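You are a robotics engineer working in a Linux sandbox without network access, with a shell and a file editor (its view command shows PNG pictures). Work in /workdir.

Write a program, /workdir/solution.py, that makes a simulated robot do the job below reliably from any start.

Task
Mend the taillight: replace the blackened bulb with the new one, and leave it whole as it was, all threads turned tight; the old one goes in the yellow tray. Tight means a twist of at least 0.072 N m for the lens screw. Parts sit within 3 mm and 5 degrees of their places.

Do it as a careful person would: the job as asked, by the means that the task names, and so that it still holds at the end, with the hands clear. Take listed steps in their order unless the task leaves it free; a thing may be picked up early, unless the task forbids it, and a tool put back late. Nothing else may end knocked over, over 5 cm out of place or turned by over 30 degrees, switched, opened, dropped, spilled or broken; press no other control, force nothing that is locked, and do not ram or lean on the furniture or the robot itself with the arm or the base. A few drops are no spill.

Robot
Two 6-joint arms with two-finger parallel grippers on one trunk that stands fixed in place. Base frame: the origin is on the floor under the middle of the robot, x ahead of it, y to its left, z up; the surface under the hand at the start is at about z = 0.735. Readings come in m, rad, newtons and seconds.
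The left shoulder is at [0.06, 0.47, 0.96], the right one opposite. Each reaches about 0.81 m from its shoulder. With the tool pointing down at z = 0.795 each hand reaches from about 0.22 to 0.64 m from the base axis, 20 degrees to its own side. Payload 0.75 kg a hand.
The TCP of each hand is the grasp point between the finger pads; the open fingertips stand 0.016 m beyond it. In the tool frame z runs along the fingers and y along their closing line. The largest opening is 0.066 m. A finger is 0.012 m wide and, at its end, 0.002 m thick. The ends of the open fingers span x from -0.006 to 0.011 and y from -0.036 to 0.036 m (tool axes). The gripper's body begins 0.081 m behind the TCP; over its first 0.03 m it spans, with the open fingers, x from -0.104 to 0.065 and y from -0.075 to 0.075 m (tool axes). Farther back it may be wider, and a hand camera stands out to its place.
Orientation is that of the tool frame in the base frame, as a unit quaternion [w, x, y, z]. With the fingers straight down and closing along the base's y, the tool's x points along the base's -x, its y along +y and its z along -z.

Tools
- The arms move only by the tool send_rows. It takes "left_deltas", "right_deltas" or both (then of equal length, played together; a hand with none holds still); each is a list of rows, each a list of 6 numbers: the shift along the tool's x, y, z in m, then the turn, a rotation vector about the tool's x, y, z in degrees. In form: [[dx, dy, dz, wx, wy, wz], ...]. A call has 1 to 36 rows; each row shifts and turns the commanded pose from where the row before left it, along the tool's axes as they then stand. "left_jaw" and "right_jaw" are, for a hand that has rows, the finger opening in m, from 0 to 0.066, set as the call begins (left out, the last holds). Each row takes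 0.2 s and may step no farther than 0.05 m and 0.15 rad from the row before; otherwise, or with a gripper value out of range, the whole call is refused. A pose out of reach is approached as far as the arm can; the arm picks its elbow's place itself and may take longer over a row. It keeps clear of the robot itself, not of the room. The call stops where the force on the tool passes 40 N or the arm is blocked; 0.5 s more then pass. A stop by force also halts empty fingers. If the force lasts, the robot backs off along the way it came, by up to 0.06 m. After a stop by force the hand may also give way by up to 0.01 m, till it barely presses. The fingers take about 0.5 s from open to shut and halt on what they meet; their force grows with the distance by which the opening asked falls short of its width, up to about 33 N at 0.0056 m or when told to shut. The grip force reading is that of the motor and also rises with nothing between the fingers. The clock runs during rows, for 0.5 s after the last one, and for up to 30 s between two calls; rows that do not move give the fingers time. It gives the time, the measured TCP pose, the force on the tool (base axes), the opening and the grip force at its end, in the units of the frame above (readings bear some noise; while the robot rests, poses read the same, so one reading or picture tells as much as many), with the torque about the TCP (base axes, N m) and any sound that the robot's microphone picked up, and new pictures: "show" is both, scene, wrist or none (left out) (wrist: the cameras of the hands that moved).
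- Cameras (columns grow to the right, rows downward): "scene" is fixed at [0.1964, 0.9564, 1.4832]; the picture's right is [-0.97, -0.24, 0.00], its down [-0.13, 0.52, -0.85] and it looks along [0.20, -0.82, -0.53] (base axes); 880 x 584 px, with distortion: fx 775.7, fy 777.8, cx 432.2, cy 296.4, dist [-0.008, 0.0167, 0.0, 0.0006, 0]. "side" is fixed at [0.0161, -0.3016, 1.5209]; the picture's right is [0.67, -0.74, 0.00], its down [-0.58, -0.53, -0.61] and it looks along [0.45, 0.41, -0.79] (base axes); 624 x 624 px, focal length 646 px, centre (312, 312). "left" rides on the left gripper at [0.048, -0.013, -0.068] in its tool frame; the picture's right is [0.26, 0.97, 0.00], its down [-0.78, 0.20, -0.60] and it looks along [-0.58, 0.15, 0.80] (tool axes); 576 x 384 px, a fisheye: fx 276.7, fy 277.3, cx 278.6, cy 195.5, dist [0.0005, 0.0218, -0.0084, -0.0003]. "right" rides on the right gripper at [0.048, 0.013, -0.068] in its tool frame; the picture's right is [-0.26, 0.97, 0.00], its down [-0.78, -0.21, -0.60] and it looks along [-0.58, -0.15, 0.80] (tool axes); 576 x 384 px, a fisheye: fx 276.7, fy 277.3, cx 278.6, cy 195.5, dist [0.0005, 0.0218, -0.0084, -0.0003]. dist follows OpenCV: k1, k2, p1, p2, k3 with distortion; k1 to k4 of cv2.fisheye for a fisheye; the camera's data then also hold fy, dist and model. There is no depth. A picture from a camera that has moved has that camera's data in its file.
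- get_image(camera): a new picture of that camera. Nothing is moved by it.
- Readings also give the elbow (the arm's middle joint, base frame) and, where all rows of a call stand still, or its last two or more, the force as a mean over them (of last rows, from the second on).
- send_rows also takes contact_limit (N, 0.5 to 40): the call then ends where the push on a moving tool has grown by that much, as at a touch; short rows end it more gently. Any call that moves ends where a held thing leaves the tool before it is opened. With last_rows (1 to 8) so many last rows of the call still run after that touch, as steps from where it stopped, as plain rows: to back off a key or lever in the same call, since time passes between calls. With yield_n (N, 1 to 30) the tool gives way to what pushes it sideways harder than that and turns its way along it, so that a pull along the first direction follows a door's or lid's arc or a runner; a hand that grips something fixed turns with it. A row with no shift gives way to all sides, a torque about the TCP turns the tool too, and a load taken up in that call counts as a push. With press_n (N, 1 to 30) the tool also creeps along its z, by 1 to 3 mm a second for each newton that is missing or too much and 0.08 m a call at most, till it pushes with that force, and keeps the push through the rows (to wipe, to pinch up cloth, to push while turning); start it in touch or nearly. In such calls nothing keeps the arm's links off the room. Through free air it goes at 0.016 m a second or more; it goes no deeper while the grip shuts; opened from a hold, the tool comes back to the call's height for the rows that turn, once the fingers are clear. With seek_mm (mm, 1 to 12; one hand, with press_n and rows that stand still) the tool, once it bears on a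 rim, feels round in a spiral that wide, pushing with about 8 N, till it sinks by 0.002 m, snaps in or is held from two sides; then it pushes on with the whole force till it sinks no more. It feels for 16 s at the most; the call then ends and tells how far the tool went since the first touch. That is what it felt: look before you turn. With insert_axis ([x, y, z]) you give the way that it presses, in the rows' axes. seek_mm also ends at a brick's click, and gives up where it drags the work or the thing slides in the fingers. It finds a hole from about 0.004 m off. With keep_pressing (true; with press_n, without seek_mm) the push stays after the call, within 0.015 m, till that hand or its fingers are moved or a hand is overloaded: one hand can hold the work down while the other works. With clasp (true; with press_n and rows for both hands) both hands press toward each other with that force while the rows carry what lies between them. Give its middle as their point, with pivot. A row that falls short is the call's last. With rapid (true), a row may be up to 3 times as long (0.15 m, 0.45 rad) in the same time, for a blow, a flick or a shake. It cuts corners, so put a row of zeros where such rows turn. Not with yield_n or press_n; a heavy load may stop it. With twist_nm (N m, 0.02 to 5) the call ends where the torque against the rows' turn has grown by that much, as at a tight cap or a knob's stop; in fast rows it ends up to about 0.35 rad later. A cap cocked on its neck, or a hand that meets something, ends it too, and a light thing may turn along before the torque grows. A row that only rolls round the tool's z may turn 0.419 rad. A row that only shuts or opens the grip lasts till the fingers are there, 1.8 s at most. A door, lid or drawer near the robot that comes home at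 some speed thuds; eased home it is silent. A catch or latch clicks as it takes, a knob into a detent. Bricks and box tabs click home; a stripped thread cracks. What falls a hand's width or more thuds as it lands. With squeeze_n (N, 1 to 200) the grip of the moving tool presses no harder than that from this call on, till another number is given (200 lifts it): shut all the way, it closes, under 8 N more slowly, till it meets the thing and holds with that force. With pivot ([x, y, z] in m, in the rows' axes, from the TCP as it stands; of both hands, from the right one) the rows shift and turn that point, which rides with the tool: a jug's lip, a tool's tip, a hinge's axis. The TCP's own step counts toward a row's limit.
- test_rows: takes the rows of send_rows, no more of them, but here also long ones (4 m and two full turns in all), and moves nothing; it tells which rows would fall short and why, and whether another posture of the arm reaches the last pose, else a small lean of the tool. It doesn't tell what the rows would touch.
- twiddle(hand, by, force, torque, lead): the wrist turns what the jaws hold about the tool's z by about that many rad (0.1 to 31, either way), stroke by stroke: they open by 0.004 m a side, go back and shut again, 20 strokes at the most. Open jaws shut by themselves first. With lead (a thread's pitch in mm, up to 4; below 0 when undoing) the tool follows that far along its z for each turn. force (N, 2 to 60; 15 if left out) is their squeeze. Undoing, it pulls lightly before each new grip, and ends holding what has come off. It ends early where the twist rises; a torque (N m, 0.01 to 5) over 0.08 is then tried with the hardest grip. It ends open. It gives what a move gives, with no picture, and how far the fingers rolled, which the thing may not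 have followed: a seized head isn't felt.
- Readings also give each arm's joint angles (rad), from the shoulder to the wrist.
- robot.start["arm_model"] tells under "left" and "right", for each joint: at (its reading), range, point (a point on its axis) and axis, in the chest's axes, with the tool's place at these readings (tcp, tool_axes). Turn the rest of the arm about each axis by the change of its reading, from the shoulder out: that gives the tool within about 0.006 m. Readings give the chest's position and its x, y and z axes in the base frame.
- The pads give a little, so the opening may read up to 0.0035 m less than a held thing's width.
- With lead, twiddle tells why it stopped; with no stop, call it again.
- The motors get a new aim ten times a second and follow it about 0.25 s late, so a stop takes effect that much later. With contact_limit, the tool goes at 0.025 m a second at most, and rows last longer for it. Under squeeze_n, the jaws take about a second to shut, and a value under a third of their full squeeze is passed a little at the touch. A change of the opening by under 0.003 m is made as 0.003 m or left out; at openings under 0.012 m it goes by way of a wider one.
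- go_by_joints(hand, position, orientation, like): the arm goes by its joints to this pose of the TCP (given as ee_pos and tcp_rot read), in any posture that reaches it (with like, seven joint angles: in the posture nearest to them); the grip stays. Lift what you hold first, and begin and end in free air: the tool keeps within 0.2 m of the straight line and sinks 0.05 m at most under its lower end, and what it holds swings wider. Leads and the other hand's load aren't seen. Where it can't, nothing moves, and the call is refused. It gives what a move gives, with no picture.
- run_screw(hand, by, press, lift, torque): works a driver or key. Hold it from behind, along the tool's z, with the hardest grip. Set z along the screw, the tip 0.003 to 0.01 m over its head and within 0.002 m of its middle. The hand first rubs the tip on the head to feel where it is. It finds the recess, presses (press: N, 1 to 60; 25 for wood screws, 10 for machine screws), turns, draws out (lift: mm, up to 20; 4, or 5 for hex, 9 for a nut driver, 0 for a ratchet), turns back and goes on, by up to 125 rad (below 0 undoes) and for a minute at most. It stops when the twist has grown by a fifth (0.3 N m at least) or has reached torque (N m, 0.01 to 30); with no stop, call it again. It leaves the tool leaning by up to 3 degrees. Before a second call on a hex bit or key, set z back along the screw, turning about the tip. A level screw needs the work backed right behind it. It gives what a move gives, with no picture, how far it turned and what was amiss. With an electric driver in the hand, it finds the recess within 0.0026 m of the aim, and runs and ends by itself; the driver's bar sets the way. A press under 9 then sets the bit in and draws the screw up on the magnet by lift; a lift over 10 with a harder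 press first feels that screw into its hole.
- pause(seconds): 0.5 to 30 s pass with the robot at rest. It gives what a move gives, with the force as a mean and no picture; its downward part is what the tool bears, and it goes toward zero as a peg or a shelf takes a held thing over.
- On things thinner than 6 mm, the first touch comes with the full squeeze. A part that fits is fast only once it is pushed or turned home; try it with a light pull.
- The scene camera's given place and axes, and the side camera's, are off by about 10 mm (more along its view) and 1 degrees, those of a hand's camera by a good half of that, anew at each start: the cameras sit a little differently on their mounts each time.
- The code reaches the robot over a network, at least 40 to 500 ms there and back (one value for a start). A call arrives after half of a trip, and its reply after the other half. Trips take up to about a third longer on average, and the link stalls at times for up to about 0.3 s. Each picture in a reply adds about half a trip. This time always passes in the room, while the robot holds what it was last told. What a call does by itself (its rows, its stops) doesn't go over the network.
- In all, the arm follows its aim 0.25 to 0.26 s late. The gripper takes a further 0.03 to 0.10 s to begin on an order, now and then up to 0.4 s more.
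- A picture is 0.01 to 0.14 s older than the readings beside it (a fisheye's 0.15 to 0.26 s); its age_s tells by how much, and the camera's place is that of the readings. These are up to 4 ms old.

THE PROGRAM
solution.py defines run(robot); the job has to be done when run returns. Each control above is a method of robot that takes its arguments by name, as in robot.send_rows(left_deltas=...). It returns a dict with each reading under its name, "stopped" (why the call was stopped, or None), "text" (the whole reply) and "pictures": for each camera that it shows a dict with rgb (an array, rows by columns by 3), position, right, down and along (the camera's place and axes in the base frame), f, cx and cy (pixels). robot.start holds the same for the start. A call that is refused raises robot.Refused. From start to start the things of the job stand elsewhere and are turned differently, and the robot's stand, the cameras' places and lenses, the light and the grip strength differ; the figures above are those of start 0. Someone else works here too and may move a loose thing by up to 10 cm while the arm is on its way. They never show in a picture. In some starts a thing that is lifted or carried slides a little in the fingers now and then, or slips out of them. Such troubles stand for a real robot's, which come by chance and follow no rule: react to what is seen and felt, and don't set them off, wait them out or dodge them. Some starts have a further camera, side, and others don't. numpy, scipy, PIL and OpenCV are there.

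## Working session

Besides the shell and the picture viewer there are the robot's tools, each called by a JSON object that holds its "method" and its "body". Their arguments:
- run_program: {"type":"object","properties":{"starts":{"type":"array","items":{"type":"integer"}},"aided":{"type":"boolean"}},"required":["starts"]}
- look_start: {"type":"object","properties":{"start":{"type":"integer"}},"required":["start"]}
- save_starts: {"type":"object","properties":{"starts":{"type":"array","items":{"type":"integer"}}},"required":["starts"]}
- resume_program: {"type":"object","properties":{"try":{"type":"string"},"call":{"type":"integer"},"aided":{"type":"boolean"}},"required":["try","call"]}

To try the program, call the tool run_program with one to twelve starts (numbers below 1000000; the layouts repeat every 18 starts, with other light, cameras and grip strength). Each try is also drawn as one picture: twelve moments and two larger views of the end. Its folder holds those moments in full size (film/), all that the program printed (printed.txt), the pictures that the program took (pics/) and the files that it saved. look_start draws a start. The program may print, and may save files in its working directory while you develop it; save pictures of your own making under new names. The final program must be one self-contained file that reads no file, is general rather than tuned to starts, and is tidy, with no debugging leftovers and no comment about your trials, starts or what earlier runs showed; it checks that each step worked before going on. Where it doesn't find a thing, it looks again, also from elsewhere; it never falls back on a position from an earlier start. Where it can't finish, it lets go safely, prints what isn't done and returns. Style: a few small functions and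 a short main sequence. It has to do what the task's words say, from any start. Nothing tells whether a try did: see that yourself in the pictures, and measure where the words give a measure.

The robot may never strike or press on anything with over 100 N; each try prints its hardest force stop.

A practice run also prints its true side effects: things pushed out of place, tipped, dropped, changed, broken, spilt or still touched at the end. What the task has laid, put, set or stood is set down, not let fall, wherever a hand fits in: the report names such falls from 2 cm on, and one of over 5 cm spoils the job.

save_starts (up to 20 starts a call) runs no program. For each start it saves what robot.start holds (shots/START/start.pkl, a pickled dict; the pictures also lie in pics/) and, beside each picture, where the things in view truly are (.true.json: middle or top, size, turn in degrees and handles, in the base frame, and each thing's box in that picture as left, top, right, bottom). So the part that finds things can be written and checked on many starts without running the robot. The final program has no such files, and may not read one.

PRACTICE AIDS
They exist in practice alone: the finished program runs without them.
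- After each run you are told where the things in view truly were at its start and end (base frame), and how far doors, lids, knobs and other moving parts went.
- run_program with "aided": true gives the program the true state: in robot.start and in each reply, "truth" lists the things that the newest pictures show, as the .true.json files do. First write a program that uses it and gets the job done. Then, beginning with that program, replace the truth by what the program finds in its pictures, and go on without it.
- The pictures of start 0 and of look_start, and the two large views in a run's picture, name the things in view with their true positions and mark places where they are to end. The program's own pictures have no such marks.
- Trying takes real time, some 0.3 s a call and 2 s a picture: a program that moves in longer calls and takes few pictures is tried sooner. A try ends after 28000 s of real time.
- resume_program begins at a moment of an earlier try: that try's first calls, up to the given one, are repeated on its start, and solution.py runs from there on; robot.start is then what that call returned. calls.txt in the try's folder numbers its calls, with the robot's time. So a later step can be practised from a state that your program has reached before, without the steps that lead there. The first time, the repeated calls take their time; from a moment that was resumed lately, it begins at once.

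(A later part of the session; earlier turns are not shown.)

```bash
cd /workdir/dev; cat vision.py
```

```text
# ---------------------------------------------------------------- pictures

BRIGHTER, WARMER = np.array([0.6, 0.6, 0.6]), np.array([1.2, 0.3, -1.5])
SPOKES = np.array([[np.cos(a), np.sin(a)] for a in np.arange(24) * np.pi / 12])
PITCH = 0.0015
MAP = np.stack(np.meshgrid(np.arange(0.14, 0.62, PITCH), np.arange(-0.46, 0.46, PITCH), 0.0), -1)[:, :, 0]
FINGER_PARTS = [
    [[-0.0012, 0, TIP], [0.0086, 0, TIP], [0.0086, 0.0021, TIP], [0.018, 0.02, -0.028], [-0.022, 0.005, -0.044],
     [0.018, 0.004, -0.044]],
    [[0.02, 0.003, -0.03], [0.02, 0.022, -0.024], [0.02, 0.036, -0.03], [0.02, 0.042, -0.05], [0.02, 0.06, -0.075],
     [-0.03, 0.0, -0.08], [-0.02, 0.003, -0.04]]]


class View:
    """A picture of a hand's fisheye camera with the pose that it was taken from."""

    def __init__(self, picture, arm):
        self.joints, self.tool, self.gap = arm.angles(), arm.pose(), arm.gap()
        self.camera = self.tool @ arm.mount
        self.focal, self.centre = np.array([picture["f"], picture["fy"]]), np.array([picture["cx"], picture["cy"]])
        self.lens = np.r_[picture["dist"][3::-1], 1]
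        self.rgb = gaussian_filter(picture["rgb"].astype(float), (0.7, 0.7, 0))
        self.clear = self.without_fingers()

    def without_fingers(self):
        """Mask of what the fingers and the lens's dark corners leave free."""
        free = np.zeros(self.rgb.shape[:2], np.uint8)
        cv2.circle(free, self.centre.astype(int), 296, 1, -1)
        free[[0, -1]] = free[:, [0, -1]] = 0
        for side in (-1, 1):
            for part in FINGER_PARTS:
                corners = self.pixels(apply(self.tool, (np.array(part) + self.gap / 2 * Y) * [1, side, 1]))
                cv2.fillConvexPoly(free, cv2.convexHull(np.int32(corners)), 0)
        return cv2.erode(free, np.ones((7, 7))).astype(float)

    def pixels(self, points, camera=None):
        local = apply(inv(self.camera if camera is None else camera), points)
        radius = norm(local[..., :2], axis=-1, keepdims=True) + 1e-12
        angle = np.arctan2(radius, local[..., 2:])
        return local[..., :2] / radius * angle * np.polyval(self.lens, angle ** 2) * self.focal + self.centre

    def rays(self, pixels):
        plane = (np.asarray(pixels) - self.centre) / self.focal
        angle = radius = norm(plane, axis=-1, keepdims=True)
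        for _ in range(8):
            angle = radius / np.polyval(self.lens, angle ** 2)
        return np.concatenate([unit(plane) * np.sin(angle), np.cos(angle)], -1) @ self.camera[:3, :3].T

    def plan(self, image, height):
        """An image of this view as a map of the bench at a height; zero where it is out of sight."""
        pixels = self.pixels(MAP + height * Z).astype(np.float32)
        return cv2.remap((image.T * self.clear.T).T, pixels, None, cv2.INTER_LINEAR)

    def slopes(self, image=None):
        """The smoothed gradient, by row, column, channel and direction."""
        smooth = gaussian_filter(self.rgb if image is None else image, (1.5, 1.5, 0))
        return np.stack([np.gradient(smooth, axis=1), np.gradient(smooth, axis=0)], -1)

    def outline(self, edges, camera=None):
        """Pixels and picture normals of edge samples."""
        ends = self.pixels(edges, camera)
        return ends[:, 0], unit(ends[:, 1] - ends[:, 0])[:, ::-1] * [-1, 1]

    def snap(self, pixels, normals, tones, reach):
        """The strongest edge of the right tone near each pixel along its normal, and a weight for it."""
        steps = np.arange(-reach - 1, reach + 1.01, 0.5)
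        colours = sample(self.rgb, pixels[:, None] + normals[:, None] * steps[:, None])
        change = strength(colours[:, 2:] - colours[:, :-2], tones[:, None])
        best, rows = change[:, 1:-1].argmax(1) + 1, np.arange(len(pixels))
        before, peak, after = (change[rows, best + k] for k in (-1, 0, 1))
        offset = steps[best + 1] + 0.25 * np.clip((before - after) / np.minimum(before - 2 * peak + after, -1e-9), -1, 1)
        return pixels + normals * offset[:, None], np.clip(peak / 10, 0, 1) * (peak >= before) * (peak >= after)


def strength(change, tones):
    """How much of a change of colour goes the way of the tone; with no tone, any change counts."""
    return np.where(tones.any(-1), (change * tones).sum(-1), norm(change, axis=-1))


def sample(image, pixels):
    """Interpolated values of a picture."""
    if image.ndim == 3:
        return np.stack([sample(image[..., c], pixels) for c in range(image.shape[2])], -1)
    return map_coordinates(image, [pixels[..., 1], pixels[..., 0]], order=1, mode="nearest")


def nearest(image, pixels):
    column, row = np.moveaxis(np.round(pixels).astype(int), -1, 0)
    return image[np.clip(row, 0, image.shape[0] - 1), np.clip(column, 0, image.shape[1] - 1)]


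def edges_along(points, spacing):
    """Edge samples (a point and one just beyond it) along a line of points."""
    points = np.array(points, float)
    way = np.r_[0, np.cumsum(norm(np.diff(points, axis=0), axis=1))]
    at = np.arange(spacing / 2, way[-1] - 1e-4, spacing)[:, None] + [0, 1e-4]
    return np.stack([np.interp(at, way, column) for column in points.T], -1)


def rounded(half_x, half_y, radius, height=0.0, spacing=0.004):
    """Edge samples round a level rectangle with round corners."""
    points = [[x * (half_x - radius) + radius * np.cos(a), y * (half_y - radius) + radius * np.sin(a), height]
              for k, (x, y) in enumerate([(1, 1), (-1, 1), (-1, -1), (1, -1)])
              for a in np.linspace(k, k + 1, 12) * np.pi / 2]
    return edges_along(points + points[:1], spacing)


def finger_edges(gap):
    """The outline of the two fingertips in the tool frame, with the dark side always on the same hand."""
    inner = [[-0.01, 0.0024, -0.0094], [-0.0021, 0.0002, 0.0134]]
    end = [[0.0, 0, TIP], [0.0076, 0, TIP]]
    outer = [[0.009, 0.0028, 0.0142], [0.012, 0.0087, -0.0002]]
    one = np.vstack([edges_along(line, 0.0013) for line in (inner, end, outer)]) + gap / 2 * Y
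    return np.vstack([one * [1, -1, 1], one[:, ::-1]])


def fit_mount(mount, views):
    """Where the camera truly sits on the hand, from the fingertips in these views."""
    def moved(change):
        return frame(change[:3]) @ mount @ frame(turn=change[3:])

    def errors(change):
        return np.concatenate([weight * ((view.pixels(points, moved(change)) - seen) * normals).sum(1) / 0.3
                               for view, points, normals, seen, weight in matches] + [change / 0.007])

    span = np.arange(-18, 19) / 1000
    shifts, score = grid(span, span, span[::2]), 0
    for view in views[:4]:
        pixels, normals = view.outline(finger_edges(view.gap), mount)
        slopes = view.slopes(np.log(view.rgb.max(2, keepdims=True) + 10))[:, :, 0]
        found = nearest(slopes, view.pixels(finger_edges(view.gap)[:, 0] - shifts[:, None], mount))
        score = score + np.clip((found * normals).sum(-1), -0.03, 0.1).sum(1)
    change = np.r_[shifts[np.argmax(score)], 0, 0, 0]
    for reach in (4, 3, 2, 2):
        matches = []
        for view in views:
            edges = finger_edges(view.gap)
            pixels, normals = view.outline(edges, moved(change))
            matches.append((view, edges[:, 0], normals, *view.snap(pixels, normals, BRIGHTER[None], reach)))
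        change = least_squares(errors, change, loss="cauchy", x_scale=[1e-3] * 3 + [1e-2] * 3).x
    weights = np.concatenate([match[4] for match in matches])
    return moved(change), np.mean((np.abs(errors(change)[:-6]) < 2) & (weights > 0.3))


def search(view, shape, pose, width, turn):
    """The pose within a width and a turn of the given one at which a shape's edges show best."""
    slopes, best = view.slopes() * view.clear[..., None, None], (-1, pose)
    span = np.linspace(-width, width, 2 * int(min(width / 0.001, 16)) + 1)
    shifts = grid(span, span, [0])
    for rise, yaw in grid(np.linspace(-1, 1, 5) * min(width / 2, 0.015), np.arange(-turn, turn + 0.001, 0.035)):
        trial = pose @ frame(rise * Z, yaw * Z)
        edges, tones = apply(trial, shape[0][::2]), shape[1][::2]
        found = nearest(slopes, view.pixels(edges[:, 0] + (shifts @ trial[:3, :3].T)[:, None]))
        score = np.clip(strength((found * view.outline(edges)[1][:, None]).sum(-1), tones), 0, 10).sum(1)
        if score.max() > best[0]:
            best = score.max(), trial @ frame(shifts[score.argmax()])
    return best[1]


def fit(views, shape, pose, tilt=0.02, rise=0.004):
    """Refine a thing's pose on its edges. Gives the pose and the share of the edges in sight that agree."""
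    (edges, tones), change, spread = shape, np.zeros(6), np.array([0.02, 0.02, rise, tilt, tilt, 0.1]) / 3

    def errors(change):
        trial = pose @ frame(change[:3], change[3:])
        return np.concatenate([weight * ((view.pixels(apply(trial, points)) - seen) * normals).sum(1) / 0.4
                               for view, points, normals, seen, weight in matches] + [change / spread])

    for reach in (5, 3, 2, 2):
        trial, matches = pose @ frame(change[:3], change[3:]), []
        for view in views:
            pixels, normals = view.outline(apply(trial, edges))
            seen = nearest(view.clear, pixels) > 0
            snapped = view.snap(pixels[seen], normals[seen], tones[seen], reach)
            matches.append((view, edges[seen, 0], normals[seen], *snapped))
        change = least_squares(errors, change, loss="soft_l1", x_scale=[1e-3] * 3 + [1e-2] * 3).x
    weights = np.concatenate([match[4] for match in matches])
    agreeing = np.sum((np.abs(errors(change)[:-6]) < 2) & (weights > 0.3))
    return pose @ frame(change[:3], change[3:]), agreeing / max(len(weights), 25)


def disc(view, image, point, radius, width):
    """The ray to the middle of a round spot that is darker in this image than its ground, and its contrast."""
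    along = unit(point - view.camera[:3, 3])
    across = unit(np.cross(view.camera[:3, 1], along))
    plane, pitch = np.array([across, np.cross(along, across)]), radius / 16
    span = np.arange(-width, width, 2 * pitch)
    centres = grid(span, span)

    def at(places):
        return sample(image, view.pixels(point + places @ plane))

    steps = at(centres[:, None] + 1.25 * radius * SPOKES) - at(centres[:, None] + 0.75 * radius * SPOKES)
    contrast = np.sort(steps, axis=1)[:, :16].mean(1)
    circle = np.r_[centres[contrast.argmax()], radius]
    for _ in range(3):
        radii = circle[2] + np.linspace(-0.3, 0.3, 25) * radius
        rise = np.clip(np.gradient(at(circle[:2] + SPOKES[:, None] * radii[:, None]), axis=1), 0, None) ** 3 + 1e-12
        rim = circle[:2] + SPOKES * ((rise * radii).sum(1) / rise.sum(1))[:, None]
        circle = least_squares(lambda c: (norm(rim - c[:2], axis=1) - c[2]) / pitch, circle, loss="soft_l1", x_scale=1e-3).x
    return unit(point + circle[:2] @ plane - view.camera[:3, 3]), contrast.max()


def crossing(views, rays):
    """The point nearest to the rays of these views, and by how much they miss it."""
    parts = [(np.eye(3) - np.outer(ray, ray), view.camera[:3, 3]) for view, ray in zip(views, rays)]
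    point = np.linalg.solve(sum(p for p, _ in parts), sum(p @ origin for p, origin in parts))
    return point, max(norm(p @ (point - origin)) for p, origin in parts)


def brightness(rgb):
    return np.log(rgb.max(-1) + 8)


def redness(rgb):
    """High on the red lens, low on yellow and brass, about zero on all else."""
    return np.log(rgb + 8) @ [1, -2, 1]


def ring(plan, radius):
    """For each cell of a map, the values of twelve cells round it, sorted."""
    shifts = np.round(radius / PITCH * SPOKES[::2]).astype(int)
    return np.sort([np.roll(plan, shift, (0, 1)) for shift in shifts], axis=0)


def ellipse(middle, half_x, half_y):
    angles = np.linspace(0, 2 * np.pi, 61)[:, None]
    return edges_along(middle + half_x * np.cos(angles) * X + half_y * np.sin(angles) * Y, min(0.004, 0.6 * half_y))


def shape_of(*parts):
    """Edge samples and their tones, from (edges, tone) pairs."""
    return np.vstack([edges for edges, _ in parts]), np.vstack([[tone] * len(edges) for edges, tone in parts])


# The taillight's frame has its origin in the middle of the seated lens's top, x along it and the tab on -y.
SCREWS = (-0.046, 0.046)
PLATE, TAB = rounded(0.071, 0.0335, 0.017, -0.0382), rounded(0.0346, 0.0467, 0.0068, -0.0474)
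LENS = shape_of((rounded(0.0649, 0.0279, 0.0115), 0 * X))
BODY = shape_of((PLATE[(PLATE[:, 0, 1] > -0.032) | (np.abs(PLATE[:, 0, 0]) > 0.039)], WARMER),
                (TAB[TAB[:, 0, 1] < -0.036], WARMER), (ellipse(-0.0351 * Z, 0.035, 0.023), -BRIGHTER),
                *[(ellipse([x, 0, -0.0075], 0.0024, 0.0024), BRIGHTER) for x in SCREWS])
TABLE, BOARD, TOP = 0.735, 0.745, 0.795     # heights of the table, the board and the seated lens
HEAD, MOUTH = 0.0025, -0.035                # of a screw's head and of the socket's mouth over the lens


def see_screws(view, near, within):
    """The rays to the two screw heads, as pale spots in the red the right way apart and near a point; or None."""
    image = redness(view.rgb)
    red = gaussian_filter(view.plan(image, TOP), 0.7)
    spot = ring(red, 0.008)[1] - np.maximum(red, 0)
    found = (spot > 0.1) & (spot == maximum_filter(spot, 9)) & (norm(MAP[..., :2] - near[:2], axis=-1) < within)
    points, scores = MAP[found] + TOP * Z, spot[found]
    pairs = np.minimum(scores, scores[:, None]) * (np.abs(norm(points - points[:, None], axis=-1) - 0.095) < 0.02)
    if not pairs.any():
        return None
    ends = sorted(points[list(np.unravel_index(pairs.argmax(), pairs.shape))], key=lambda point: -point[1])
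    return np.array([disc(view, image, point, 0.0043, 0.004)[0] for point in ends])


def heads_in_hand(view, lens):
    """How high the heads of a held lens's screws stand, and how well they show there."""
    image, found = redness(view.rgb), []
    shifts = grid(np.linspace(-0.001, 0.001, 7), np.linspace(-0.001, 0.001, 7), np.arange(-0.003, 0.009, 0.0005))
    for x in SCREWS:
        centres = apply(lens, shifts + [x, 0, HEAD])
        spokes = SPOKES @ swing(Z, unit(centres[0] - view.camera[:3, 3]))[:3, :2].T
        outer, inner = (sample(image, view.pixels(centres[:, None] + radius * spokes)) for radius in (0.0049, 0.0039))
        scores = np.clip(outer - inner, -0.5, 0.5).mean(1) + 0.5 * np.clip(outer, 0, 0.5).mean(1)
        found.append((shifts[scores > scores.max() - 0.02, 2].mean(), scores.max()))
    return np.transpose(found)


def lens_between(view, rays):
    """The lens's pose from the rays to its screws; their spacing tells the height."""
    ends = rays / -rays[:, 2:]
    ends = view.camera[:3, 3] + ends * 0.092 / norm(ends[1] - ends[0])
    return frame(ends.mean(0) - HEAD * Z, bearing(ends[1] - ends[0]) * Z)


def largest(mask):
    labels = label(mask)[0]
    return mask & (labels == np.bincount(labels[mask], minlength=1).argmax())


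def bare_ground(views):
    """Maps of the bare board and the bare table: the largest warm and cool regions without an edge."""
    seen = edges = warmth = 0
    for view in views:
        colours = gaussian_filter(view.plan(np.log(view.rgb + 8), BOARD), (1, 1, 0))
        whole = minimum_filter(view.plan(view.clear, BOARD), 9) > 0.99
        change = norm(np.gradient(colours - 0.6 * colours.mean(2, keepdims=True), axis=(0, 1)), axis=(0, 3))
        seen, edges, warmth = seen + whole, edges + whole * (change > 0.042), warmth + whole * (colours @ (X - Z))
    things = label((seen == 0) | (edges > 0))[0]
    plain = binary_opening((things == 0) | (np.bincount(things.ravel())[things] < 120), iterations=2)
    return largest(plain & (warmth > 0)), largest(plain & (warmth < 0))


def see_bodies(view):
    """Rough poses that the open taillight may have, as a broad dark patch."""
    light = view.plan(brightness(view.rgb), BOARD + 0.012)
    dark = binary_fill_holes(binary_closing((light > 0.1) & (light < np.percentile(light[light > 0.1], 70) - 0.55), iterations=2))
    cores = label(distance_transform_edt(dark) * PITCH > 0.024)[0]
    for k in range(1, cores.max() + 1):
        middle, size, angle = cv2.minAreaRect(np.float32(MAP[cores == k][:, :2]))
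        if abs(max(size) - 0.095) < 0.025 and min(size) < 0.045:
            yield frame([*middle, TOP], np.radians(angle + 90 * (size[1] > size[0])) * Z)


def see_tray(view):
    """The middle of the tray's floor, and whether its whole rim is in view; or None."""
    yellow = largest(view.plan(redness(view.rgb), 0.772) < -0.5)
    if yellow.sum() * PITCH ** 2 > 0.003:
        middle, size, _ = cv2.minAreaRect(np.float32(MAP[yellow][:, :2]))
        return np.r_[middle, BOARD + 0.004], norm(np.sort(size) - [0.09, 0.11]) < 0.02


GLASS, STUB = 0.0115, 0.0275     # a bulb's radius, and how far its stub ends from the middle of the glass


def whiteness(rgb):
    """High on the new bulb's glass."""
    return np.log(rgb.min(-1) + 8)


def sootiness(rgb):
    """High on the old bulb's glass: dark, and less warm than wood."""
    return np.log(rgb + 8) @ [-0.75, 0, 0.5]


def see_glass(view, shade):
    """Where a bulb's glass lies: a spot of its shade, best one with brass beside it; or None."""
    glass, brass = (gaussian_filter(view.plan(image, BOARD + GLASS), 1) for image in (shade(view.rgb), -redness(view.rgb)))
    seen = ring(view.plan(view.clear, BOARD + GLASS), 0.021)[0] > 0.9
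    spot = np.minimum(glass, ring(glass, 0.005)[0]) - ring(glass, 0.019)[-3]
    spot *= np.where(ring(brass, 0.016)[-1] > 0.3, 1, 0.4) * (ring(brass, 0.04)[-2] < 0.3) * (brass < 0.15) * seen
    log("glass", spot.max())
    return MAP[np.unravel_index(spot.argmax(), spot.shape)] + (BOARD + GLASS) * Z if spot.max() > 0.12 else None


def stub_direction(views, glass):
    """The way from the middle of a bulb's glass to its stub, and the share of the stub that shows as brass."""
    directions = np.array([[np.cos(a) * np.cos(b), np.sin(a) * np.cos(b), np.sin(b)]
                           for a, b in grid(np.arange(0, 6.28, 0.15), np.arange(-1.5, 1.51, 0.15))])
    for _ in range(2):
        score = area = 0
        for view in views:
            eye = view.camera[:3, 3]
            pixels = grid(np.arange(0, 576, 2), np.arange(0, 384, 2))
            off = norm(np.cross(view.rays(pixels), glass - eye), axis=1)
            pixels = pixels[(off > GLASS) & (off < 0.032) & (nearest(view.clear, pixels) > 0)]
            rays, brass = view.rays(pixels), np.clip(-nearest(redness(view.rgb), pixels) / 0.15 - 1.3, 0, 1)
            cover = 0
            for along, radius in ((0.0145, 0.0072), (0.019, 0.0058), (0.0228, 0.0055)):
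                centres = glass + along * directions - eye
                gaps = np.sqrt(np.maximum((centres ** 2).sum(1)[:, None] - (centres @ rays.T) ** 2, 0))
                cover = np.maximum(cover, np.clip((radius - gaps) / 0.001 + 0.5, 0, 1))
            score, area = score + cover @ (2 * brass - 1), area + cover.sum(1)
        best, share = directions[score.argmax()], (score / np.maximum(area, 30))[score.argmax()] / 2 + 0.5
        directions = unit(best + grid(*[np.linspace(-0.15, 0.15, 11)] * 3))
    return best, share


def held_bulb(view, bulb):
    """The pose of a held bulb, slid along its axis and leant sideways to where its brass shows."""
    bulb = bulb @ frame(turn=bearing(apply(inv(bulb), view.camera[:3, 3])) * Z)
    plane = grid([0], np.arange(-0.01, 0.0101, 0.0005), np.arange(0.011, 0.0321, 0.001))
    radius = np.interp(plane[:, 2], [0.0135, 0.0145, 0.0205, 0.0215, 0.028, 0.03], [-0.001, 0.0072, 0.0072, 0.005, 0.005, -0.001])
    inside, brass = np.clip((radius - np.abs(plane[:, 1])) / 0.0005, -1, 1), np.clip(-redness(view.rgb) / 0.1 - 2, -1, 1)
    poses = [bulb @ frame(slide * Z, lean * X) for slide, lean in grid(np.arange(-0.008, 0.0081, 0.0005), np.arange(-0.4, 0.401, 0.01))]
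    scores = [np.mean(inside * sample(brass, view.pixels(apply(pose, plane)))) for pose in poses]
    log("held", max(scores), (inv(bulb) @ poses[np.argmax(scores)])[2, 3] * 1e3, np.degrees(rotvec(inv(bulb) @ poses[np.argmax(scores)])[0]))
    if max(scores) < 0.45:
        raise Trouble("the bulb has slipped in the fingers")
    return poses[np.argmax(scores)]


# The screwdriver's frame has its origin in the middle of the handle's dark grip and x towards the point.
LYING, COLLAR, POINT = BOARD + 0.015, 0.047, 0.158     # its height on the board; how far the collar and the point are


def see_driver(view):
    """The pose of the lying screwdriver, from the orange cap and collar of its handle and the grey between; or None."""
    red, green, blue = np.log(view.rgb + 8).transpose(2, 0, 1)
    orange = gaussian_filter(view.plan(np.minimum(red - green, green - blue + 0.15), LYING + 0.004), 0.7)
    collars = MAP[orange - ring(orange, 0.022)[-3] > 0.12]
    parts = [grid([-0.089, -0.081], [-0.008, 0, 0.008], [0]), grid([-0.011, 0, 0.011], [-0.011, 0, 0.011], [0]),
             grid([-0.073, -0.047, -0.019], [-0.009, 0, 0.009], [0]),
             np.vstack([grid([-0.085, 0], [-0.019, 0.019], [0]), [[-0.099, 0, 0], [0.019, 0, 0], [0.04, 0, 0]]])]
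    best = 0.3, None
    for yaw in np.arange(0, 6.28, 0.03) if len(collars) else []:
        cells = [(collars[:, None] + apply(frame(turn=yaw * Z), part) - MAP[0, 0]) / PITCH for part in parts]
        cap, collar, grip, ground = (np.abs(sample(orange, part)).mean(1) for part in cells)
        scores = cap + collar + np.minimum(cap, collar) - 2 * grip - ground - 0.3
        if scores.max() > best[0]:
            best = scores.max(), frame(collars[scores.argmax()] + LYING * Z, yaw * Z) @ frame(-COLLAR * X)
    log("driver", best[0])
    if best[1] is not None and nearest(view.clear, view.pixels(apply(best[1], grid([-0.07, 0.07], [-0.02, 0.02], [0])))).all():
        return best[1]


def held_point(view, depth):
    """Where the point of a screwdriver held from behind is in the tool frame, as its shaft shows against the lens."""
    image, span = np.clip(redness(view.rgb), 0, 0.5), np.arange(-0.02, 0.0201, 0.0004)
    points = grid(span, span, [depth])
    outward = unit(apply(inv(view.tool), view.camera[:3, 3]) * [-1, -1, 0])
    spokes = np.c_[SPOKES, 0 * SPOKES[:, 0]]
    spokes = spokes[spokes @ outward > -0.3]
    inner, outer = (sample(image, view.pixels(apply(view.tool, points[:, None] - 0.006 * Z + radius * spokes)))
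                    for radius in (0.0016, 0.004))
    scores = (outer - inner).mean(1)
    log("point", points[scores.argmax()] * 1e3, scores.max())
    return points[scores > scores.max() - 0.01].mean(0)
```

```bash
cd /workdir/dev; cat steps.py
```

```text
# ---------------------------------------------------------------- looking round

HALF = frame(turn=np.pi * Z)
TRIES = 3
SAFE = 0.88                                                      # height of the TCP for travelling
NEAREST = 0.285                                                  # least x at which both hands have room to work
BENCH = [[0.42, -0.05], [0.32, 0.15], [0.38, -0.22], [0.33, 0.33]]     # places to look at for what is lost
STANCES = [(0.14, 0, 0.1, 0), (0.09, 0, 0.1, 1.5), (0.1, 0, 0.1, 2.7), (0.09, 0, 0.1, -1.5),     # distance, veer, tilt, roll
           (0.13, -0.6, 0.5, 0), (0.12, 0.6, 0.5, 0), (0.12, 0.5, 0.85, 2), (0.13, 0, 0.65, 0)]


def retried(step):
    """Make a step let go after a trouble and begin again with a new look."""
    def attempts(bench, *arguments):
        for _ in range(TRIES):
            try:
                log("==", step.__name__, max(arm.reading["clock"] for arm in bench.arms))
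                return step(bench, *arguments)
            except Trouble as trouble:
                print(f"{step.__name__}: {trouble}")
                for arm in bench.arms:
                    let_go(arm)
        raise Trouble(f"{step.__name__} failed {TRIES} times")
    return attempts


def lift_clear(arm, height=SAFE):
    if arm.pose()[2, 3] < height - 0.01:
        arm.rise(height - arm.pose()[2, 3] + 0.005)


def park(arm):
    rest = down([0.22, 0.38 * arm.side, 1.0], -0.5 * arm.side)
    if norm(arm.pose() - rest) > 0.3:
        lift_clear(arm)
        arm.travel(rest)


def look_at(arm, point, distance, veer=0.0, tilt=0.1, roll=0.0):
    """A view of a point from the arm's own side, tilted as far as its reach needs; None if there is no such pose."""
    heading = bearing(point - arm.shoulder) - arm.side * veer
    for more in np.arange(0, 0.7, 0.1):
        target = down(point, heading, tilt + more) @ frame(turn=roll * Z) @ frame([0.3 * distance - 0.023, 0, -distance])
        if arm.margin(target) > 0.05:
            lift_clear(arm, min(SAFE, target[2, 3]))
            arm.travel(target)
            return arm.look()


def vantages(arm, points, distance=0.22):
    """Views of these places on the bench, then the same from other sides."""
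    for veer, roll in ((0, 0), (0.5, 0.6), (-0.3, -1.2)):
        for point in points:
            view = look_at(arm, np.r_[point[:2], BOARD], distance, veer, roll=roll)
            if view is not None:
                yield view


def find_lens(arm, guess):
    """The rough pose of the lens, on the body or off it."""
    arm.grip(0.066)
    for view in vantages(arm, [guess, *BENCH]):
        rays = see_screws(view, view.tool[:, 3], 0.25)
        if rays is not None:
            lens = lens_between(view, rays)
            if abs(lens[2, 3] - TOP) < 0.05:
                return lens
    raise Trouble("the lens is not to be seen")


def solve_offsets(arm, mount, lens, sights):
    """The joint offsets and the lens's pose that explain the sights of its screws, and each sight's error."""
    def placed(values):
        return frame([*values[6:8], TOP], values[8] * Z)

    def errors(values):
        heads = apply(placed(values), np.outer(SCREWS, X) + HEAD * Z)
        return np.array([np.cross(apply(inv(arm.chain(joints + values[:6]) @ mount), heads), rays)
                         for joints, rays in sights])

    values, spread = np.r_[np.zeros(6), lens[:2, 3], bearing(lens[:, 0])], np.array([0.002, 0.01, 0.01, 0.05, 0.05, 0.05])
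    for loss in ("soft_l1", "cauchy"):
        values = least_squares(lambda v: np.r_[errors(v).ravel() / 0.0006, v[:6] / spread], values, loss=loss, x_scale=0.01).x
    return values[:6], placed(values), norm(errors(values), axis=-1).max(1)


def sight_screws(arm, middle, *stance):
    """A view of the lens and the rays to its screws, with a second try that has it lower in the picture; or None."""
    point = middle
    for _ in range(2):
        view = look_at(arm, point, *stance)
        if view is None:
            return None
        rays, point = see_screws(view, middle, 0.09), middle + 0.025 * view.tool[:3, 0]
        if rays is not None:
            return view, rays


def calibrate(arm, guess):
    """Find how the camera sits and what the joint readings lack, from views of the closed taillight. Gives its pose."""
    for _ in range(2):
        lens, views, sights = find_lens(arm, guess), [], []
        for view, rays in filter(None, (sight_screws(arm, np.r_[lens[:2, 3], TOP], *stance) for stance in STANCES)):
            order = 1 if lens_between(view, rays)[:, 0] @ lens[:, 0] > 0 else -1
            sights.append((view.joints, rays[::order] @ view.camera[:3, :3]))
            views.append(view)
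            if len(views) < 6:
                arm.grip(0.025)
                views.append(arm.look())
                arm.grip(0.066)
        if len(sights) >= 5:
            mount, share = fit_mount(MOUNTS[arm.name], views)
            offsets, lens, errors = solve_offsets(arm, mount, lens, sights)
            log("calibrate", arm.name, share, (mount - MOUNTS[arm.name])[:3, 3] * 1e3, np.degrees(offsets), errors * 1e3, lens[:2, 3], np.degrees(bearing(lens[:, 0])))
            if share > 0.5 and np.sum(errors < 0.002) >= max(5, len(sights) - 1):
                arm.mount, arm.offsets = mount, offsets
                return lens
    raise Trouble(f"the {arm.name} arm's pictures do not agree")


def align(arms, lenses):
    """Turn each arm's frame about its waist until both see the taillight in the same place. Gives that pose."""
    def turned(angles):
        return [frame(arm.shoulder, angle * Z) @ frame(-arm.shoulder) @ lens for arm, angle, lens in zip(arms, angles, lenses)]

    angles = least_squares(lambda a: np.r_[np.subtract(*turned(a))[:2, 3] / 0.002, a / 0.03], [0, 0], loss="cauchy").x
    for arm, angle in zip(arms, angles):
        arm.offsets[0] += angle
    log("align", np.degrees(angles))
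    return turned(angles)[1]


def close_views(arm, point, distance=0.08, rolls=(-0.9, 0.9)):
    """Views of a point from close by, with the camera on several sides of it."""
    arm.grip(0.066)
    views = [look_at(arm, point, distance, roll=roll) for roll in rolls]
    if None in views:
        raise Trouble(f"the {arm.name} arm cannot look at {point.round(3)}")
    return views


def level(pose, height=None):
    return frame([*pose[:2, 3], height or pose[2, 3]], bearing(pose[:, 0]) * Z)


def facing(pose, like):
    """The pose, or its half turn if that points more like another."""
    return pose if pose[:, 0] @ like[:, 0] > 0 else pose @ HALF


def across(pose):
    """The pose with its x axis to the robot's right."""
    return facing(pose, frame(turn=-np.pi / 2 * Z))


def measure_lens(arm, guess):
    """The exact pose of the lens, turned as near as may be to the guess."""
    for attempt in range(4):
        lens = find_lens(arm, guess[:, 3]) if attempt else level(guess)
        views = close_views(arm, lens[:3, 3])
        lens, share = fit(views, LENS, search(views[0], LENS, lens, 0.012, 0.07), rise=0.006)
        log("lens", arm.name, share, lens[:3, 3], np.degrees(bearing(lens[:, 0])), np.degrees(lens[:2, 2]))
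        if share > 0.6 - 0.04 * attempt:
            return facing(lens, guess)
    raise Trouble("the lens cannot be made out")


def measure_body(arm, guess):
    """The exact pose of the open taillight, turned as near as may be to the guess, and the views that gave it."""
    places_near = [guess[:2, 3] + shift for shift in ([0, 0], [0, 0.08], [0, -0.08])]
    for body in chain([guess], (pose for view in vantages(arm, places_near) for pose in see_bodies(view))):
        if norm((body - guess)[:2, 3]) < 0.15:
            with suppress(Trouble):
                views = close_views(arm, body[:3, 3] - 0.02 * Z)
                fits = [fit(views, BODY, search(views[0], BODY, body @ turn, 0.012, 0.07)) for turn in (np.eye(4), HALF)]
                body, share = max(fits, key=lambda found: found[1])
                log("body", arm.name, share, body[:3, 3], np.degrees(bearing(body[:, 0])), np.degrees(body[:2, 2]))
                if share > 0.5:
                    return facing(level(body, TOP), guess), views
    raise Trouble("the taillight's body cannot be made out")


def survey(arm, points):
    arm.grip(0.066)
    return bare_ground(list(islice(vantages(arm, points), len(points) + 2)))


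def under(pose, half_x, half_y):
    """Map of a rectangle about a pose."""
    return (np.abs(apply(inv(pose), MAP)[..., :2]) < [half_x, half_y]).all(-1)


def places(near, height, *needs):
    """Level poses for which each (map, half length, half width) has room; the roomiest and nearest come first."""
    points, yaws, room = MAP[::6, ::6].reshape(-1, 3), np.array([0, 0.2, -0.2, 0.4, -0.4]), 0.015
    for bare, half_x, half_y in needs:
        depth = (distance_transform_edt(bare) - distance_transform_edt(~bare)) * PITCH
        area = grid(np.linspace(-half_x, half_x, 15), np.linspace(-half_y, half_y, 7), [0])
        cells = [(points[:, None] + apply(frame(turn=(yaw - np.pi / 2) * Z), area) - MAP[0, 0]) / PITCH for yaw in yaws]
        room = np.minimum(room, nearest(depth, np.array(cells)[..., :2]).min(-1))
    worth = room - 0.05 * norm(points[:, :2] - near[:2], axis=1) - 0.01 * np.abs(yaws)[:, None]
    for turn, k in zip(*np.unravel_index(np.argsort(-worth, axis=None), worth.shape)):
        if room[turn, k] > -0.015:
            yield frame(points[k] + height * Z, (yaws[turn] - np.pi / 2) * Z)


def first(choices, lack):
    for choice in choices:
        return choice
    raise Trouble(lack)


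@retried
def get_ready(bench):
    """Calibrate both arms, note the taillight's place and choose a bare one where both hands can work on it."""
    left, right = arms = bench.arms
    lenses = []
    for arm in arms:
        lenses.append(calibrate(alone(bench, arm), lenses[0][:2, 3] if lenses else [0.4, 0]))
    bench.light = align(arms, lenses)
    board, table = np.logical_or(survey(right, [[0.33, -0.12], [0.33, 0.0]]),
                                 survey(alone(bench, left), [[0.33, 0.08], [0.3, 0.25], [0.44, 0.14]]))
    board |= under(bench.light, 0.085, 0.055)
    spots = places([0.33, 0.03], TOP, (board, 0.07, 0.045), (binary_closing(board | table, iterations=7), 0.135, 0.02))
    bench.spot = first((spot for spot in spots if spot[0, 3] > NEAREST and right.margin(spot @ HOLD, spot @ PIN) > 0.1
                        and left.margin(spot @ PULL, spot @ down(0.06 * Z), spot @ down(0.06 * Z, np.pi)) > 0.1),
                       "there is no room to work in")
    log("spot", bench.spot[:2, 3], np.degrees(bearing(bench.spot[:, 0])))


# ---------------------------------------------------------------- taking and putting

def alone(bench, worker):
    """Park the other arm, and give this one."""
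    other, = (arm for arm in bench.arms if arm is not worker)
    try:
        park(other)
    except Trouble:
        park(worker)
        park(other)
    return worker


def hover(arm, target, height=0.05):
    lift_clear(arm, min(SAFE, target[2, 3] + height))
    arm.travel(frame(height * Z) @ target)


def take(arm, width, squeeze):
    gap = arm.grip(0, squeeze, 3)
    log("take", arm.name, gap)
    if abs(gap - width) > 0.004:
        raise Trouble(f"the {arm.name} hand has not got hold")


def release(arm):
    """Ease off, open the fingers if they are shut, and lift them clear."""
    if arm.pose()[2, 3] < SAFE:
        arm.go(arm.angles() + arm.sag, 0.03)
        if arm.shut:
            arm.grip(min(arm.gap() + 0.016, 0.066), rows=2)
        arm.rise(0.06)


def set_down(arm, target, force=4):
    arm.reach(frame(0.006 * Z) @ target, 0.001, 0.002, 5)
    arm.move(target)
    arm.press(force)
    log("set", (arm.pose() - target)[:3, 3] * 1e3, arm.gap())
    release(arm)


def let_go(arm):
    """After a trouble: lower what the hand still holds until it stands, and release it."""
    with suppress(Trouble):
        arm.go(arm.aim)
    with suppress(Trouble):
        while arm.shut and arm.gap() > 0.015 and arm.meant()[2, 3] > max(TABLE, arm.pose()[2, 3] - 0.008):
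            arm.rise(-0.006)
    with suppress(Trouble):
        release(arm)


# ---------------------------------------------------------------- the lens

HEIGHT = 0.043     # of the lens
WIDTH = 0.0555     # gap of the fingers on the lens
LEAN = 0.96        # tilt of the hands where both work on the taillight
OVER = TOP + 0.06  # height of the TCP at which a held lens clears the body
RIM = down([0.02, 0, -0.0345], np.pi, LEAN) @ frame([-0.0086, 0, -TIP])     # the right fingers just over the body's rim
LIFT = down([-0.008, 0, -0.004], 0, 0.87)                                   # the left hand on the lens beside them
NUDGES = [frame()] + [frame([*0.0014 * SPOKES[k], 0]) for k in (0, 12, 6, 18, 3, 15, 9, 21)]


def lens_grasp(arm, *lenses):
    """The least tilted hold across the lens, in its frame, that the arm reaches at all these poses; or None."""
    for tilt, heading in product(np.arange(0.1, 0.9, 0.1), [0, np.pi]):
        grasp = down(-0.004 * Z, heading, tilt)
        if arm.margin(*[frame(rise * Z) @ lens @ grasp for lens in lenses for rise in (0, 0.07)]) > 0.1:
            return grasp


def take_lens(arm, lens, grasp, squeeze=15):
    """Grip the lens after a last look at it. Gives how it lies in the tool frame."""
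    if grasp is None:
        raise Trouble("the lens is out of reach")
    hover(arm, lens @ grasp, 0.07)
    arm.reach(frame(0.04 * Z) @ lens @ grasp, 0.003, 0.004)
    view = arm.look()
    seen, share = fit([view], LENS, search(view, LENS, lens, 0.008, 0.07))
    log("pre", arm.name, share, (seen - lens)[:3, 3] * 1e3, np.degrees(bearing(seen[:, 0]) - bearing(lens[:, 0])))
    if share < 0.45:
        raise Trouble("the lens is not where it was")
    lens = level(seen)
    arm.reach(frame(0.022 * Z) @ lens @ grasp)
    arm.reach(lens @ grasp)
    take(arm, WIDTH, squeeze)
    held = inv(arm.pose()) @ lens
    held[1, 3] = 0
    return held


def held_lens(view, held):
    """How the lens lies in the tool frame in this view; it may have slid in the fingers."""
    guesses = [view.tool @ held @ frame(-sunk * Z, tip * Y) for sunk, tip in product((0, 0.005, 0.01, 0.015), (0, -0.1, 0.1))]
    lens, share = max((fit([view], LENS, search(view, LENS, guess, 0.004, 0.035), 0.05) for guess in guesses),
                      key=lambda found: found[1])
    log("in hand", share, (inv(view.tool) @ lens - held)[:3, 3] * 1e3, np.degrees(rotvec(inv(view.tool @ held) @ lens)))
    if share < 0.65:
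        raise Trouble("the lens has slipped in the fingers")
    return inv(view.tool) @ lens


def pass_over(arm, target, height):
    """Take what the hand holds over to a pose, with the TCP at this height."""
    arm.rise(height - arm.meant()[2, 3])
    arm.move(frame((height - target[2, 3]) * Z) @ target)


@retried
def carry(bench, goal):
    """Carry the closed taillight by its lens to a goal."""
    for _ in range(3):
        grasps = [(arm, lens_grasp(arm, bench.light, goal)) for arm in bench.arms]
< truncated lines 347-520 >
...ot be made out")
    return head, head[2] - TOP - HEAD


def strokes(arm, head, start, end, limits, rate=0.41, inward=0.0013):
    """Turn a screw with the fingertips, one stroke for each torque limit (or None). Yields whether the stroke met its
    limit, and ends early where the head gets out of the fingers."""
    target = upright(arm, np.r_[head[:2], TOP + TIP], start) @ frame(-inward * X)
    arm.roll_to(start, jaw=0.018)
    arm.reach(frame(0.004 * Z) @ target, 0.001, 0.002, 6)
    roll = np.outer(np.linspace(0, end - start, int(abs(end - start) / rate) + 2), np.eye(6)[5])
    lifted, pressed, eased = (arm.loaded(force, arm.joints(target) + arm.sag) for force in (-3.5, 8, 2))
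    with suppress(Trouble):
        arm.send([pressed] * 2)
        for limit in limits:
            arm.send([pressed] * 2 + [eased], 0, squeeze_n=200)
            if 0.005 < arm.gap() < 0.01:
                with suppress(Trouble):
                    arm.send([*(eased + roll[1:])], **({"twist_nm": limit} if limit else {}))
            log_stroke(arm, limit, rate, eased)
            if not 0.005 < arm.gap() < 0.01:
                return
            yield "torque" in str(arm.reading["stopped"])
            back = np.r_[lifted[:5], arm.aim[5]]
            arm.send([*arm.towards(back), back, back, *np.linspace(back, lifted, int(abs(back - lifted)[5] / 0.41) + 2)[1:],
                      pressed, pressed], 0.018)


def strokes_for(height, wrists):
    """How many whole strokes move a screw by this height."""
    return int(height / LEAD * 2 * np.pi / (wrists[1] - wrists[0]))


@retried
def undo_screw(bench):
    """Turn the left screw out of its post; it stays in the lens."""
    (left, right), (head, wrists), spent = bench.arms, hold_lens(bench), 0
    for _ in range(6):
        head, risen = find_head(left, head, wrists)
        if spent >= 1 and risen > FREE / 2:
            lift_clear(left)
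            return release(right)
        count = strokes_for(max(FREE + 0.0005 - max(risen, 0), LEAD / 2), wrists) + 1
        made = len(list(strokes(left, head, *wrists[::-1], [None] * count)))
        spent = 1 if made == count else spent + 0.5 * (risen > 0.6 * FREE)     # at the top it may turn no farther
        release(left)
    raise Trouble("a lens screw does not come loose")


@retried
def tighten_screw(bench):
    """Run the left screw in, then work it on with short strokes until it withstands the twist that counts as tight."""
    (left, right), (head, wrists), stops = bench.arms, hold_lens(bench), []
    for _ in range(14):
        head, risen = find_head(left, head, wrists)
        if risen > (0.002 if stops else 0.001):
            any(strokes(left, head, *wrists, [None] * (strokes_for(min(risen, FREE), wrists) - 1) + [TIGHT] * 9))
        else:
            stops += strokes(left, head, WOUND, WOUND + 1, [None, None, TIGHT] * 3, 0.1, 0.003)
        release(left)
        tight = len(stops) >= 18 and sum(stops[9:]) >= 2
        if tight or len(stops) >= 36:
            if not tight:
                print("A lens screw is home, but the fingers slip on it before its twist can be read.")
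            lift_clear(left)
            return release(right)
    raise Trouble("a lens screw does not get tight")


# ---------------------------------------------------------------- the bulbs
# A bulb's frame has its origin in the middle of the glass and z towards the stub.

SEAT = down(-0.014 * Z)                         # a seated bulb, in the taillight's frame
PINCH = np.array([0.002, 0, 0.006])             # the middle of a held bulb's glass, in the tool frame
PULL = down(SEAT[:3, 3], 0, LEAN) @ frame(-PINCH)                            # the left hand on the old bulb
PIN = down([0.008, 0, -0.0382], np.pi, LEAN) @ frame([-0.0086, 0, -TIP])     # the right fingertips on the body beside it
ALOFT = 0.83                                    # height at which a held bulb clears all else


def socket_is_empty(arm, bench):
    """Measure the open taillight, and tell whether the socket's dark hole shows."""
    bench.light, views = measure_body(alone(bench, arm), bench.light)
    contrasts = [disc(view, brightness(view.rgb), apply(bench.light, MOUTH * Z), 0.006, 0.003)[1] for view in views]
    log("socket", np.array(contrasts))
    return np.mean(contrasts) > 0.42


def approach(arm, target, opening):
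    """Come to a pose from behind and above."""
    arm.grip(opening)
    hover(arm, target @ frame(-0.03 * Z), 0.05)
    arm.reach(frame(0.02 * Z) @ target @ frame(-0.01 * Z))
    arm.reach(target)


def pull_bulb(bench):
    """Pull the old bulb out with the left hand while the right one pins the body. Gives its pose in the tool frame."""
    left, right = bench.arms
    approach(right, across(measure_body(alone(bench, right), bench.light)[0]) @ PIN, 0.05)
    pinned = right.aim
    right.press(8)
    approach(left, across(bench.light) @ PULL, 0.034)
    take(left, 2 * GLASS, 200)
    rest, bulb, held = left.aim, bench.light @ SEAT, inv(left.pose()) @ bench.light @ SEAT
    for force in range(8, 37, 4):
        if right.read("ft_force")[2] < 28:
            right.go(right.loaded(force + 4, pinned), 0.04)
        left.go(left.loaded(-force, rest), 0.04)
        log("pull", force, (apply(left.pose(), held[:3, 3]) - bulb[:3, 3]) * 1e3, left.read("ft_force"), left.gap(), right.read("ft_force"))
        if apply(left.pose(), held[:3, 3])[2] > bulb[2, 3] + 0.016:
            left.rise(ALOFT - left.meant()[2, 3])
            release(right)
            return held
    raise Trouble("the old bulb does not come out")


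def find_tray(arm, guess):
    arm.grip(0.066)
    for view in vantages(arm, [guess, [0.4, 0.05], [0.35, 0.3], [0.4, -0.1]]):
        seen = see_tray(view)
        if seen is not None and seen[1]:
            return seen[0]
    raise Trouble("the tray is not to be seen")


def lies_in_tray(arm, tray):
    views = close_views(arm, tray, 0.11, rolls=(0, 1.5))
    contrasts = [disc(view, brightness(view.rgb), tray + GLASS * Z, GLASS, 0.045)[1] for view in views]
    log("in tray", np.array(contrasts))
    return max(contrasts) > 0.4


def laying(arm, held, point):
    """The least tilted pose of the tool in which the held bulb rests on a point."""
    for tilt in np.arange(0, 0.9, 0.1):
        tool = down(point, bearing(point - arm.shoulder), tilt)
        bulb = tool @ held
        tool = frame(point + max(GLASS, 0.005 - STUB * bulb[2, 2]) * Z - bulb[:3, 3]) @ tool
        if arm.margin(tool, frame(0.06 * Z) @ tool) > 0.1:
            return tool
    raise Trouble(f"the {arm.name} arm cannot reach {point.round(3)}")


def measure_bulb(arm, glass, shade):
    """The exact pose of a bulb that lies at about this place; or None."""
    views = close_views(arm, glass, rolls=(-1.5, 0.3, 2.1))
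    glass, miss = crossing(views, [disc(view, -shade(view.rgb), glass, GLASS, 0.012)[0] for view in views])
    stub, share = stub_direction(views, glass)
    log("bulb", glass, miss * 1e3, stub, share)
    if miss < 0.002 and share > 0.5:
        return frame(glass) @ swing(Z, stub)


def find_bulb(arm, shade, points):
    """The pose of the new or the old bulb, looked for at these places."""
    arm.grip(0.066)
    for view in vantages(arm, points, 0.2):
        glass = see_glass(view, shade)
        with suppress(Trouble):
            bulb = None if glass is None else measure_bulb(arm, glass, shade)
            if bulb is not None:
                return bulb
    raise Trouble("the bulb is not to be seen")


def seating(arm, body, held):
    """The tool's pose in which the held bulb is in the socket."""
    tool = across(body) @ down(0 * Z, np.pi * (arm.side < 0), LEAN)
    tool = swing((tool @ held)[:3, 2], -Z) @ tool
    return frame((body @ SEAT - tool @ held)[:3, 3]) @ tool


def bulb_grasps(arm, bulb, leans):
    """The poses, best first, in which the arm can take a lying bulb with its stub leaning so far from the fingers."""
    for veer, lean in product((0, 0.25, -0.25, 0.5, -0.5), leans):
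        tilt = np.arccos(-bulb[2, 2]) - lean
        grasp = down(bulb[:3, 3], bearing(bulb[:, 2]) + veer, tilt) @ HALF @ frame(-PINCH)
        if abs(tilt) < 0.75 and arm.margin(grasp, frame(0.06 * Z) @ grasp) > 0.05:
            yield grasp


def take_bulb(arm, bulb, grasp):
    """Pinch a lying bulb by its glass. Gives its pose in the tool frame."""
    arm.grip(0.034)
    hover(arm, grasp, 0.06)
    arm.reach(frame(0.014 * Z) @ grasp, 0.001, 0.002, 5)
    arm.move(grasp)
    arm.press(3)
    log("down", (arm.pose() - grasp)[:3, 3] * 1e3)
    take(arm, 2 * GLASS, 200)
    held = inv(arm.pose()) @ bulb
    held[1, 3] = 0
    return held


def lay_in_tray(arm, held, tray):
    """Carry a held bulb to the tray, following it if it has been moved, and lay it in. Gives where the tray is."""
    for _ in range(3):
        pass_over(arm, laying(arm, held, tray), ALOFT)
        seen = see_tray(arm.look())
        log("tray", tray, seen)
        if seen is None or norm(seen[0] - tray) < (0.015 if seen[1] else 0.035):
            break
        tray = seen[0]
    set_down(arm, laying(arm, held, STRAY(tray)), 2)
    return tray


@retried
def discard_bulb(bench):
    """Take the old bulb out, or up from where it has got to, and lay it in the tray."""
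    left = alone(bench, bench.arms[0])
    tray = find_tray(left, [0.38, 0.17])
    if not socket_is_empty(left, bench):
        held = pull_bulb(bench)
    elif lies_in_tray(left, tray):
        return
    else:
        bulb = find_bulb(left, sootiness, [tray - 0.1 * X, bench.light[:, 3], *BENCH])
        held = take_bulb(left, bulb, first(bulb_grasps(left, bulb, (1.7, 1.4, 2.0, 1.1, 2.3)), "the old bulb is out of reach"))
    if not lies_in_tray(left, lay_in_tray(alone(bench, left), held, tray)):
        raise Trouble("the old bulb is not in the tray")


def aim_bulb(arm, bench, held):
    """Hover with a held bulb over the socket and look at both again. Gives the bulb's pose in the tool frame."""
    arm.reach(frame(0.032 * Z) @ seating(arm, bench.light, held), 0.003, 0.003)
    view = arm.look()
    body, share = fit([view], BODY, search(view, BODY, bench.light, 0.008, 0.035), 0.004, 0.002)
    log("refit", share, (body - bench.light)[:2, 3] * 1e3)
    if share > 0.45:
        bench.light = level(body, TOP)
    return inv(view.tool) @ held_bulb(view, view.tool @ held)


def feel_in(arm, target):
    """Lower a held bulb on to the socket so that its stub finds the hole. Tells whether it has sunk in."""
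    arm.reach(frame(0.011 * Z) @ target, 0.0007, 0.002, 6)
    arm.sway(arm.loaded(2, arm.joints(target) + arm.sag), 30)
    log("feel", (arm.pose() - target)[:3, 3] * 1e3, arm.read("ft_force"))
    return arm.pose()[2, 3] < target[2, 3] + 0.005


def push_home(arm, most):
    """Press down ever harder, until the bulb is heard to snap in or the force has passed so many newtons."""
    rest = arm.angles() + arm.sag
    for force in range(8, 40, 3):
        if "snap" in arm.heard or arm.read("ft_force")[2] > most:
            break
        arm.go(arm.loaded(force, rest), 0.04)
        log("push", force, arm.read("ft_force"), arm.pose()[:3, 3] * 1e3)
    release(arm)


@retried
def fit_bulb(bench):
    """Fetch the new bulb and push it into the socket."""
    right = bench.arms[1]
    if socket_is_empty(right, bench):
        bulb = find_bulb(right, whiteness, [[0.42, -0.18], [0.3, -0.25], [0.48, -0.1], [0.33, 0.05]])
        grasp = first((grasp for grasp in bulb_grasps(right, bulb, (0.9, 1.0, 0.75, 1.07))
                       if right.margin(seating(right, bench.light, inv(grasp) @ bulb)) > 0.05), "the new bulb is out of reach")
        held = take_bulb(right, bulb, grasp)
        pass_over(right, seating(right, bench.light, held), ALOFT)
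        for shift in (0, -0.002, 0.002, -0.004, 0.004):
            held = aim_bulb(right, bench, held)
            bulb_truth(right, "aimed", held, bench)
            inward = 0.001 * unit((right.shoulder - bench.light[:3, 3]) * [1, 1, 0])
            if feel_in(right, frame(inward + shift * bench.light[:3, 0]) @ seating(right, bench.light, held)):
                break
        else:
            pass_over(right, grasp, ALOFT)
            set_down(right, grasp, 2)
            raise Trouble("the new bulb does not go in")
        push_home(right, PINCH_PUSH())
        bulb_truth(right, "let go", held, bench)
        if socket_is_empty(right, bench):
            raise Trouble("the new bulb is not in the socket")


@retried
def press_bulb(bench):
    """Unless the new bulb has been heard to snap in, press on its top with the shut fingers."""
    if not any("snap" in arm.heard for arm in bench.arms):
        left = alone(bench, bench.arms[0])
        top = apply(measure_body(left, bench.light)[0] @ SEAT, -GLASS * Z)
        target = down(top, bearing(top - left.shoulder)) @ frame([-0.0037, 0, -TIP])
        left.grip(0)
        hover(left, target, 0.04)
        left.reach(frame(0.006 * Z) @ target, 0.001)
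        left.move(target)
        log("top", (left.pose() - target)[:3, 3] * 1e3)
        push_home(left, 33)
        if "snap" not in left.heard:
            raise Trouble("the new bulb does not snap in")


# ---------------------------------------------------------------- the job

def open_light(bench):
    """Undo the screws, each in its turn at the left end, until the lens comes off alone."""
    for turn in range(4):
        carry(bench, bench.spot @ HALF if turn % 2 else bench.spot)
        undo_screw(bench)
        if turn:
            bench.lens = bench.light
            if take_off_lens(bench):
                return
            bench.light = facing(level(bench.lens, TOP), bench.light)
    raise Trouble("the lens does not come off")


def tighten_screws(bench):
    """Tighten both screws, each in its turn at the left end."""
    tighten_screw(bench)
    carry(bench, facing(bench.spot, bench.light @ HALF))
    tighten_screw(bench)


def put_back(bench):
    """Turn the taillight the way round that it was, and carry it to its place."""
    if bench.light[:, 0] @ bench.home[:, 0] < 0:
        carry(bench, facing(bench.spot, bench.home))
    carry(bench, bench.home)


JOB = [("find the taillight", get_ready),
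       ("take the lens off", open_light),
       ("put the old bulb in the tray", discard_bulb),
       ("put the new bulb in", fit_bulb),
       ("press it home", press_bulb),
       ("put the lens on", put_on_lens),
       ("tighten the screws", tighten_screws),
       ("set the taillight back in its place", put_back)]


def run(robot):
    bench = SimpleNamespace(arms=[Arm(robot, "left"), Arm(robot, "right")], home=None)
    for number, (_, step) in enumerate(JOB):
        try:
            step(bench)
        except Trouble as trouble:
            print(f"Stopped: {trouble}. Not done:", "; ".join(name for name, _ in JOB[number:]))
            break
    for arm in bench.arms:
        with suppress(Trouble):
            park(arm)
```

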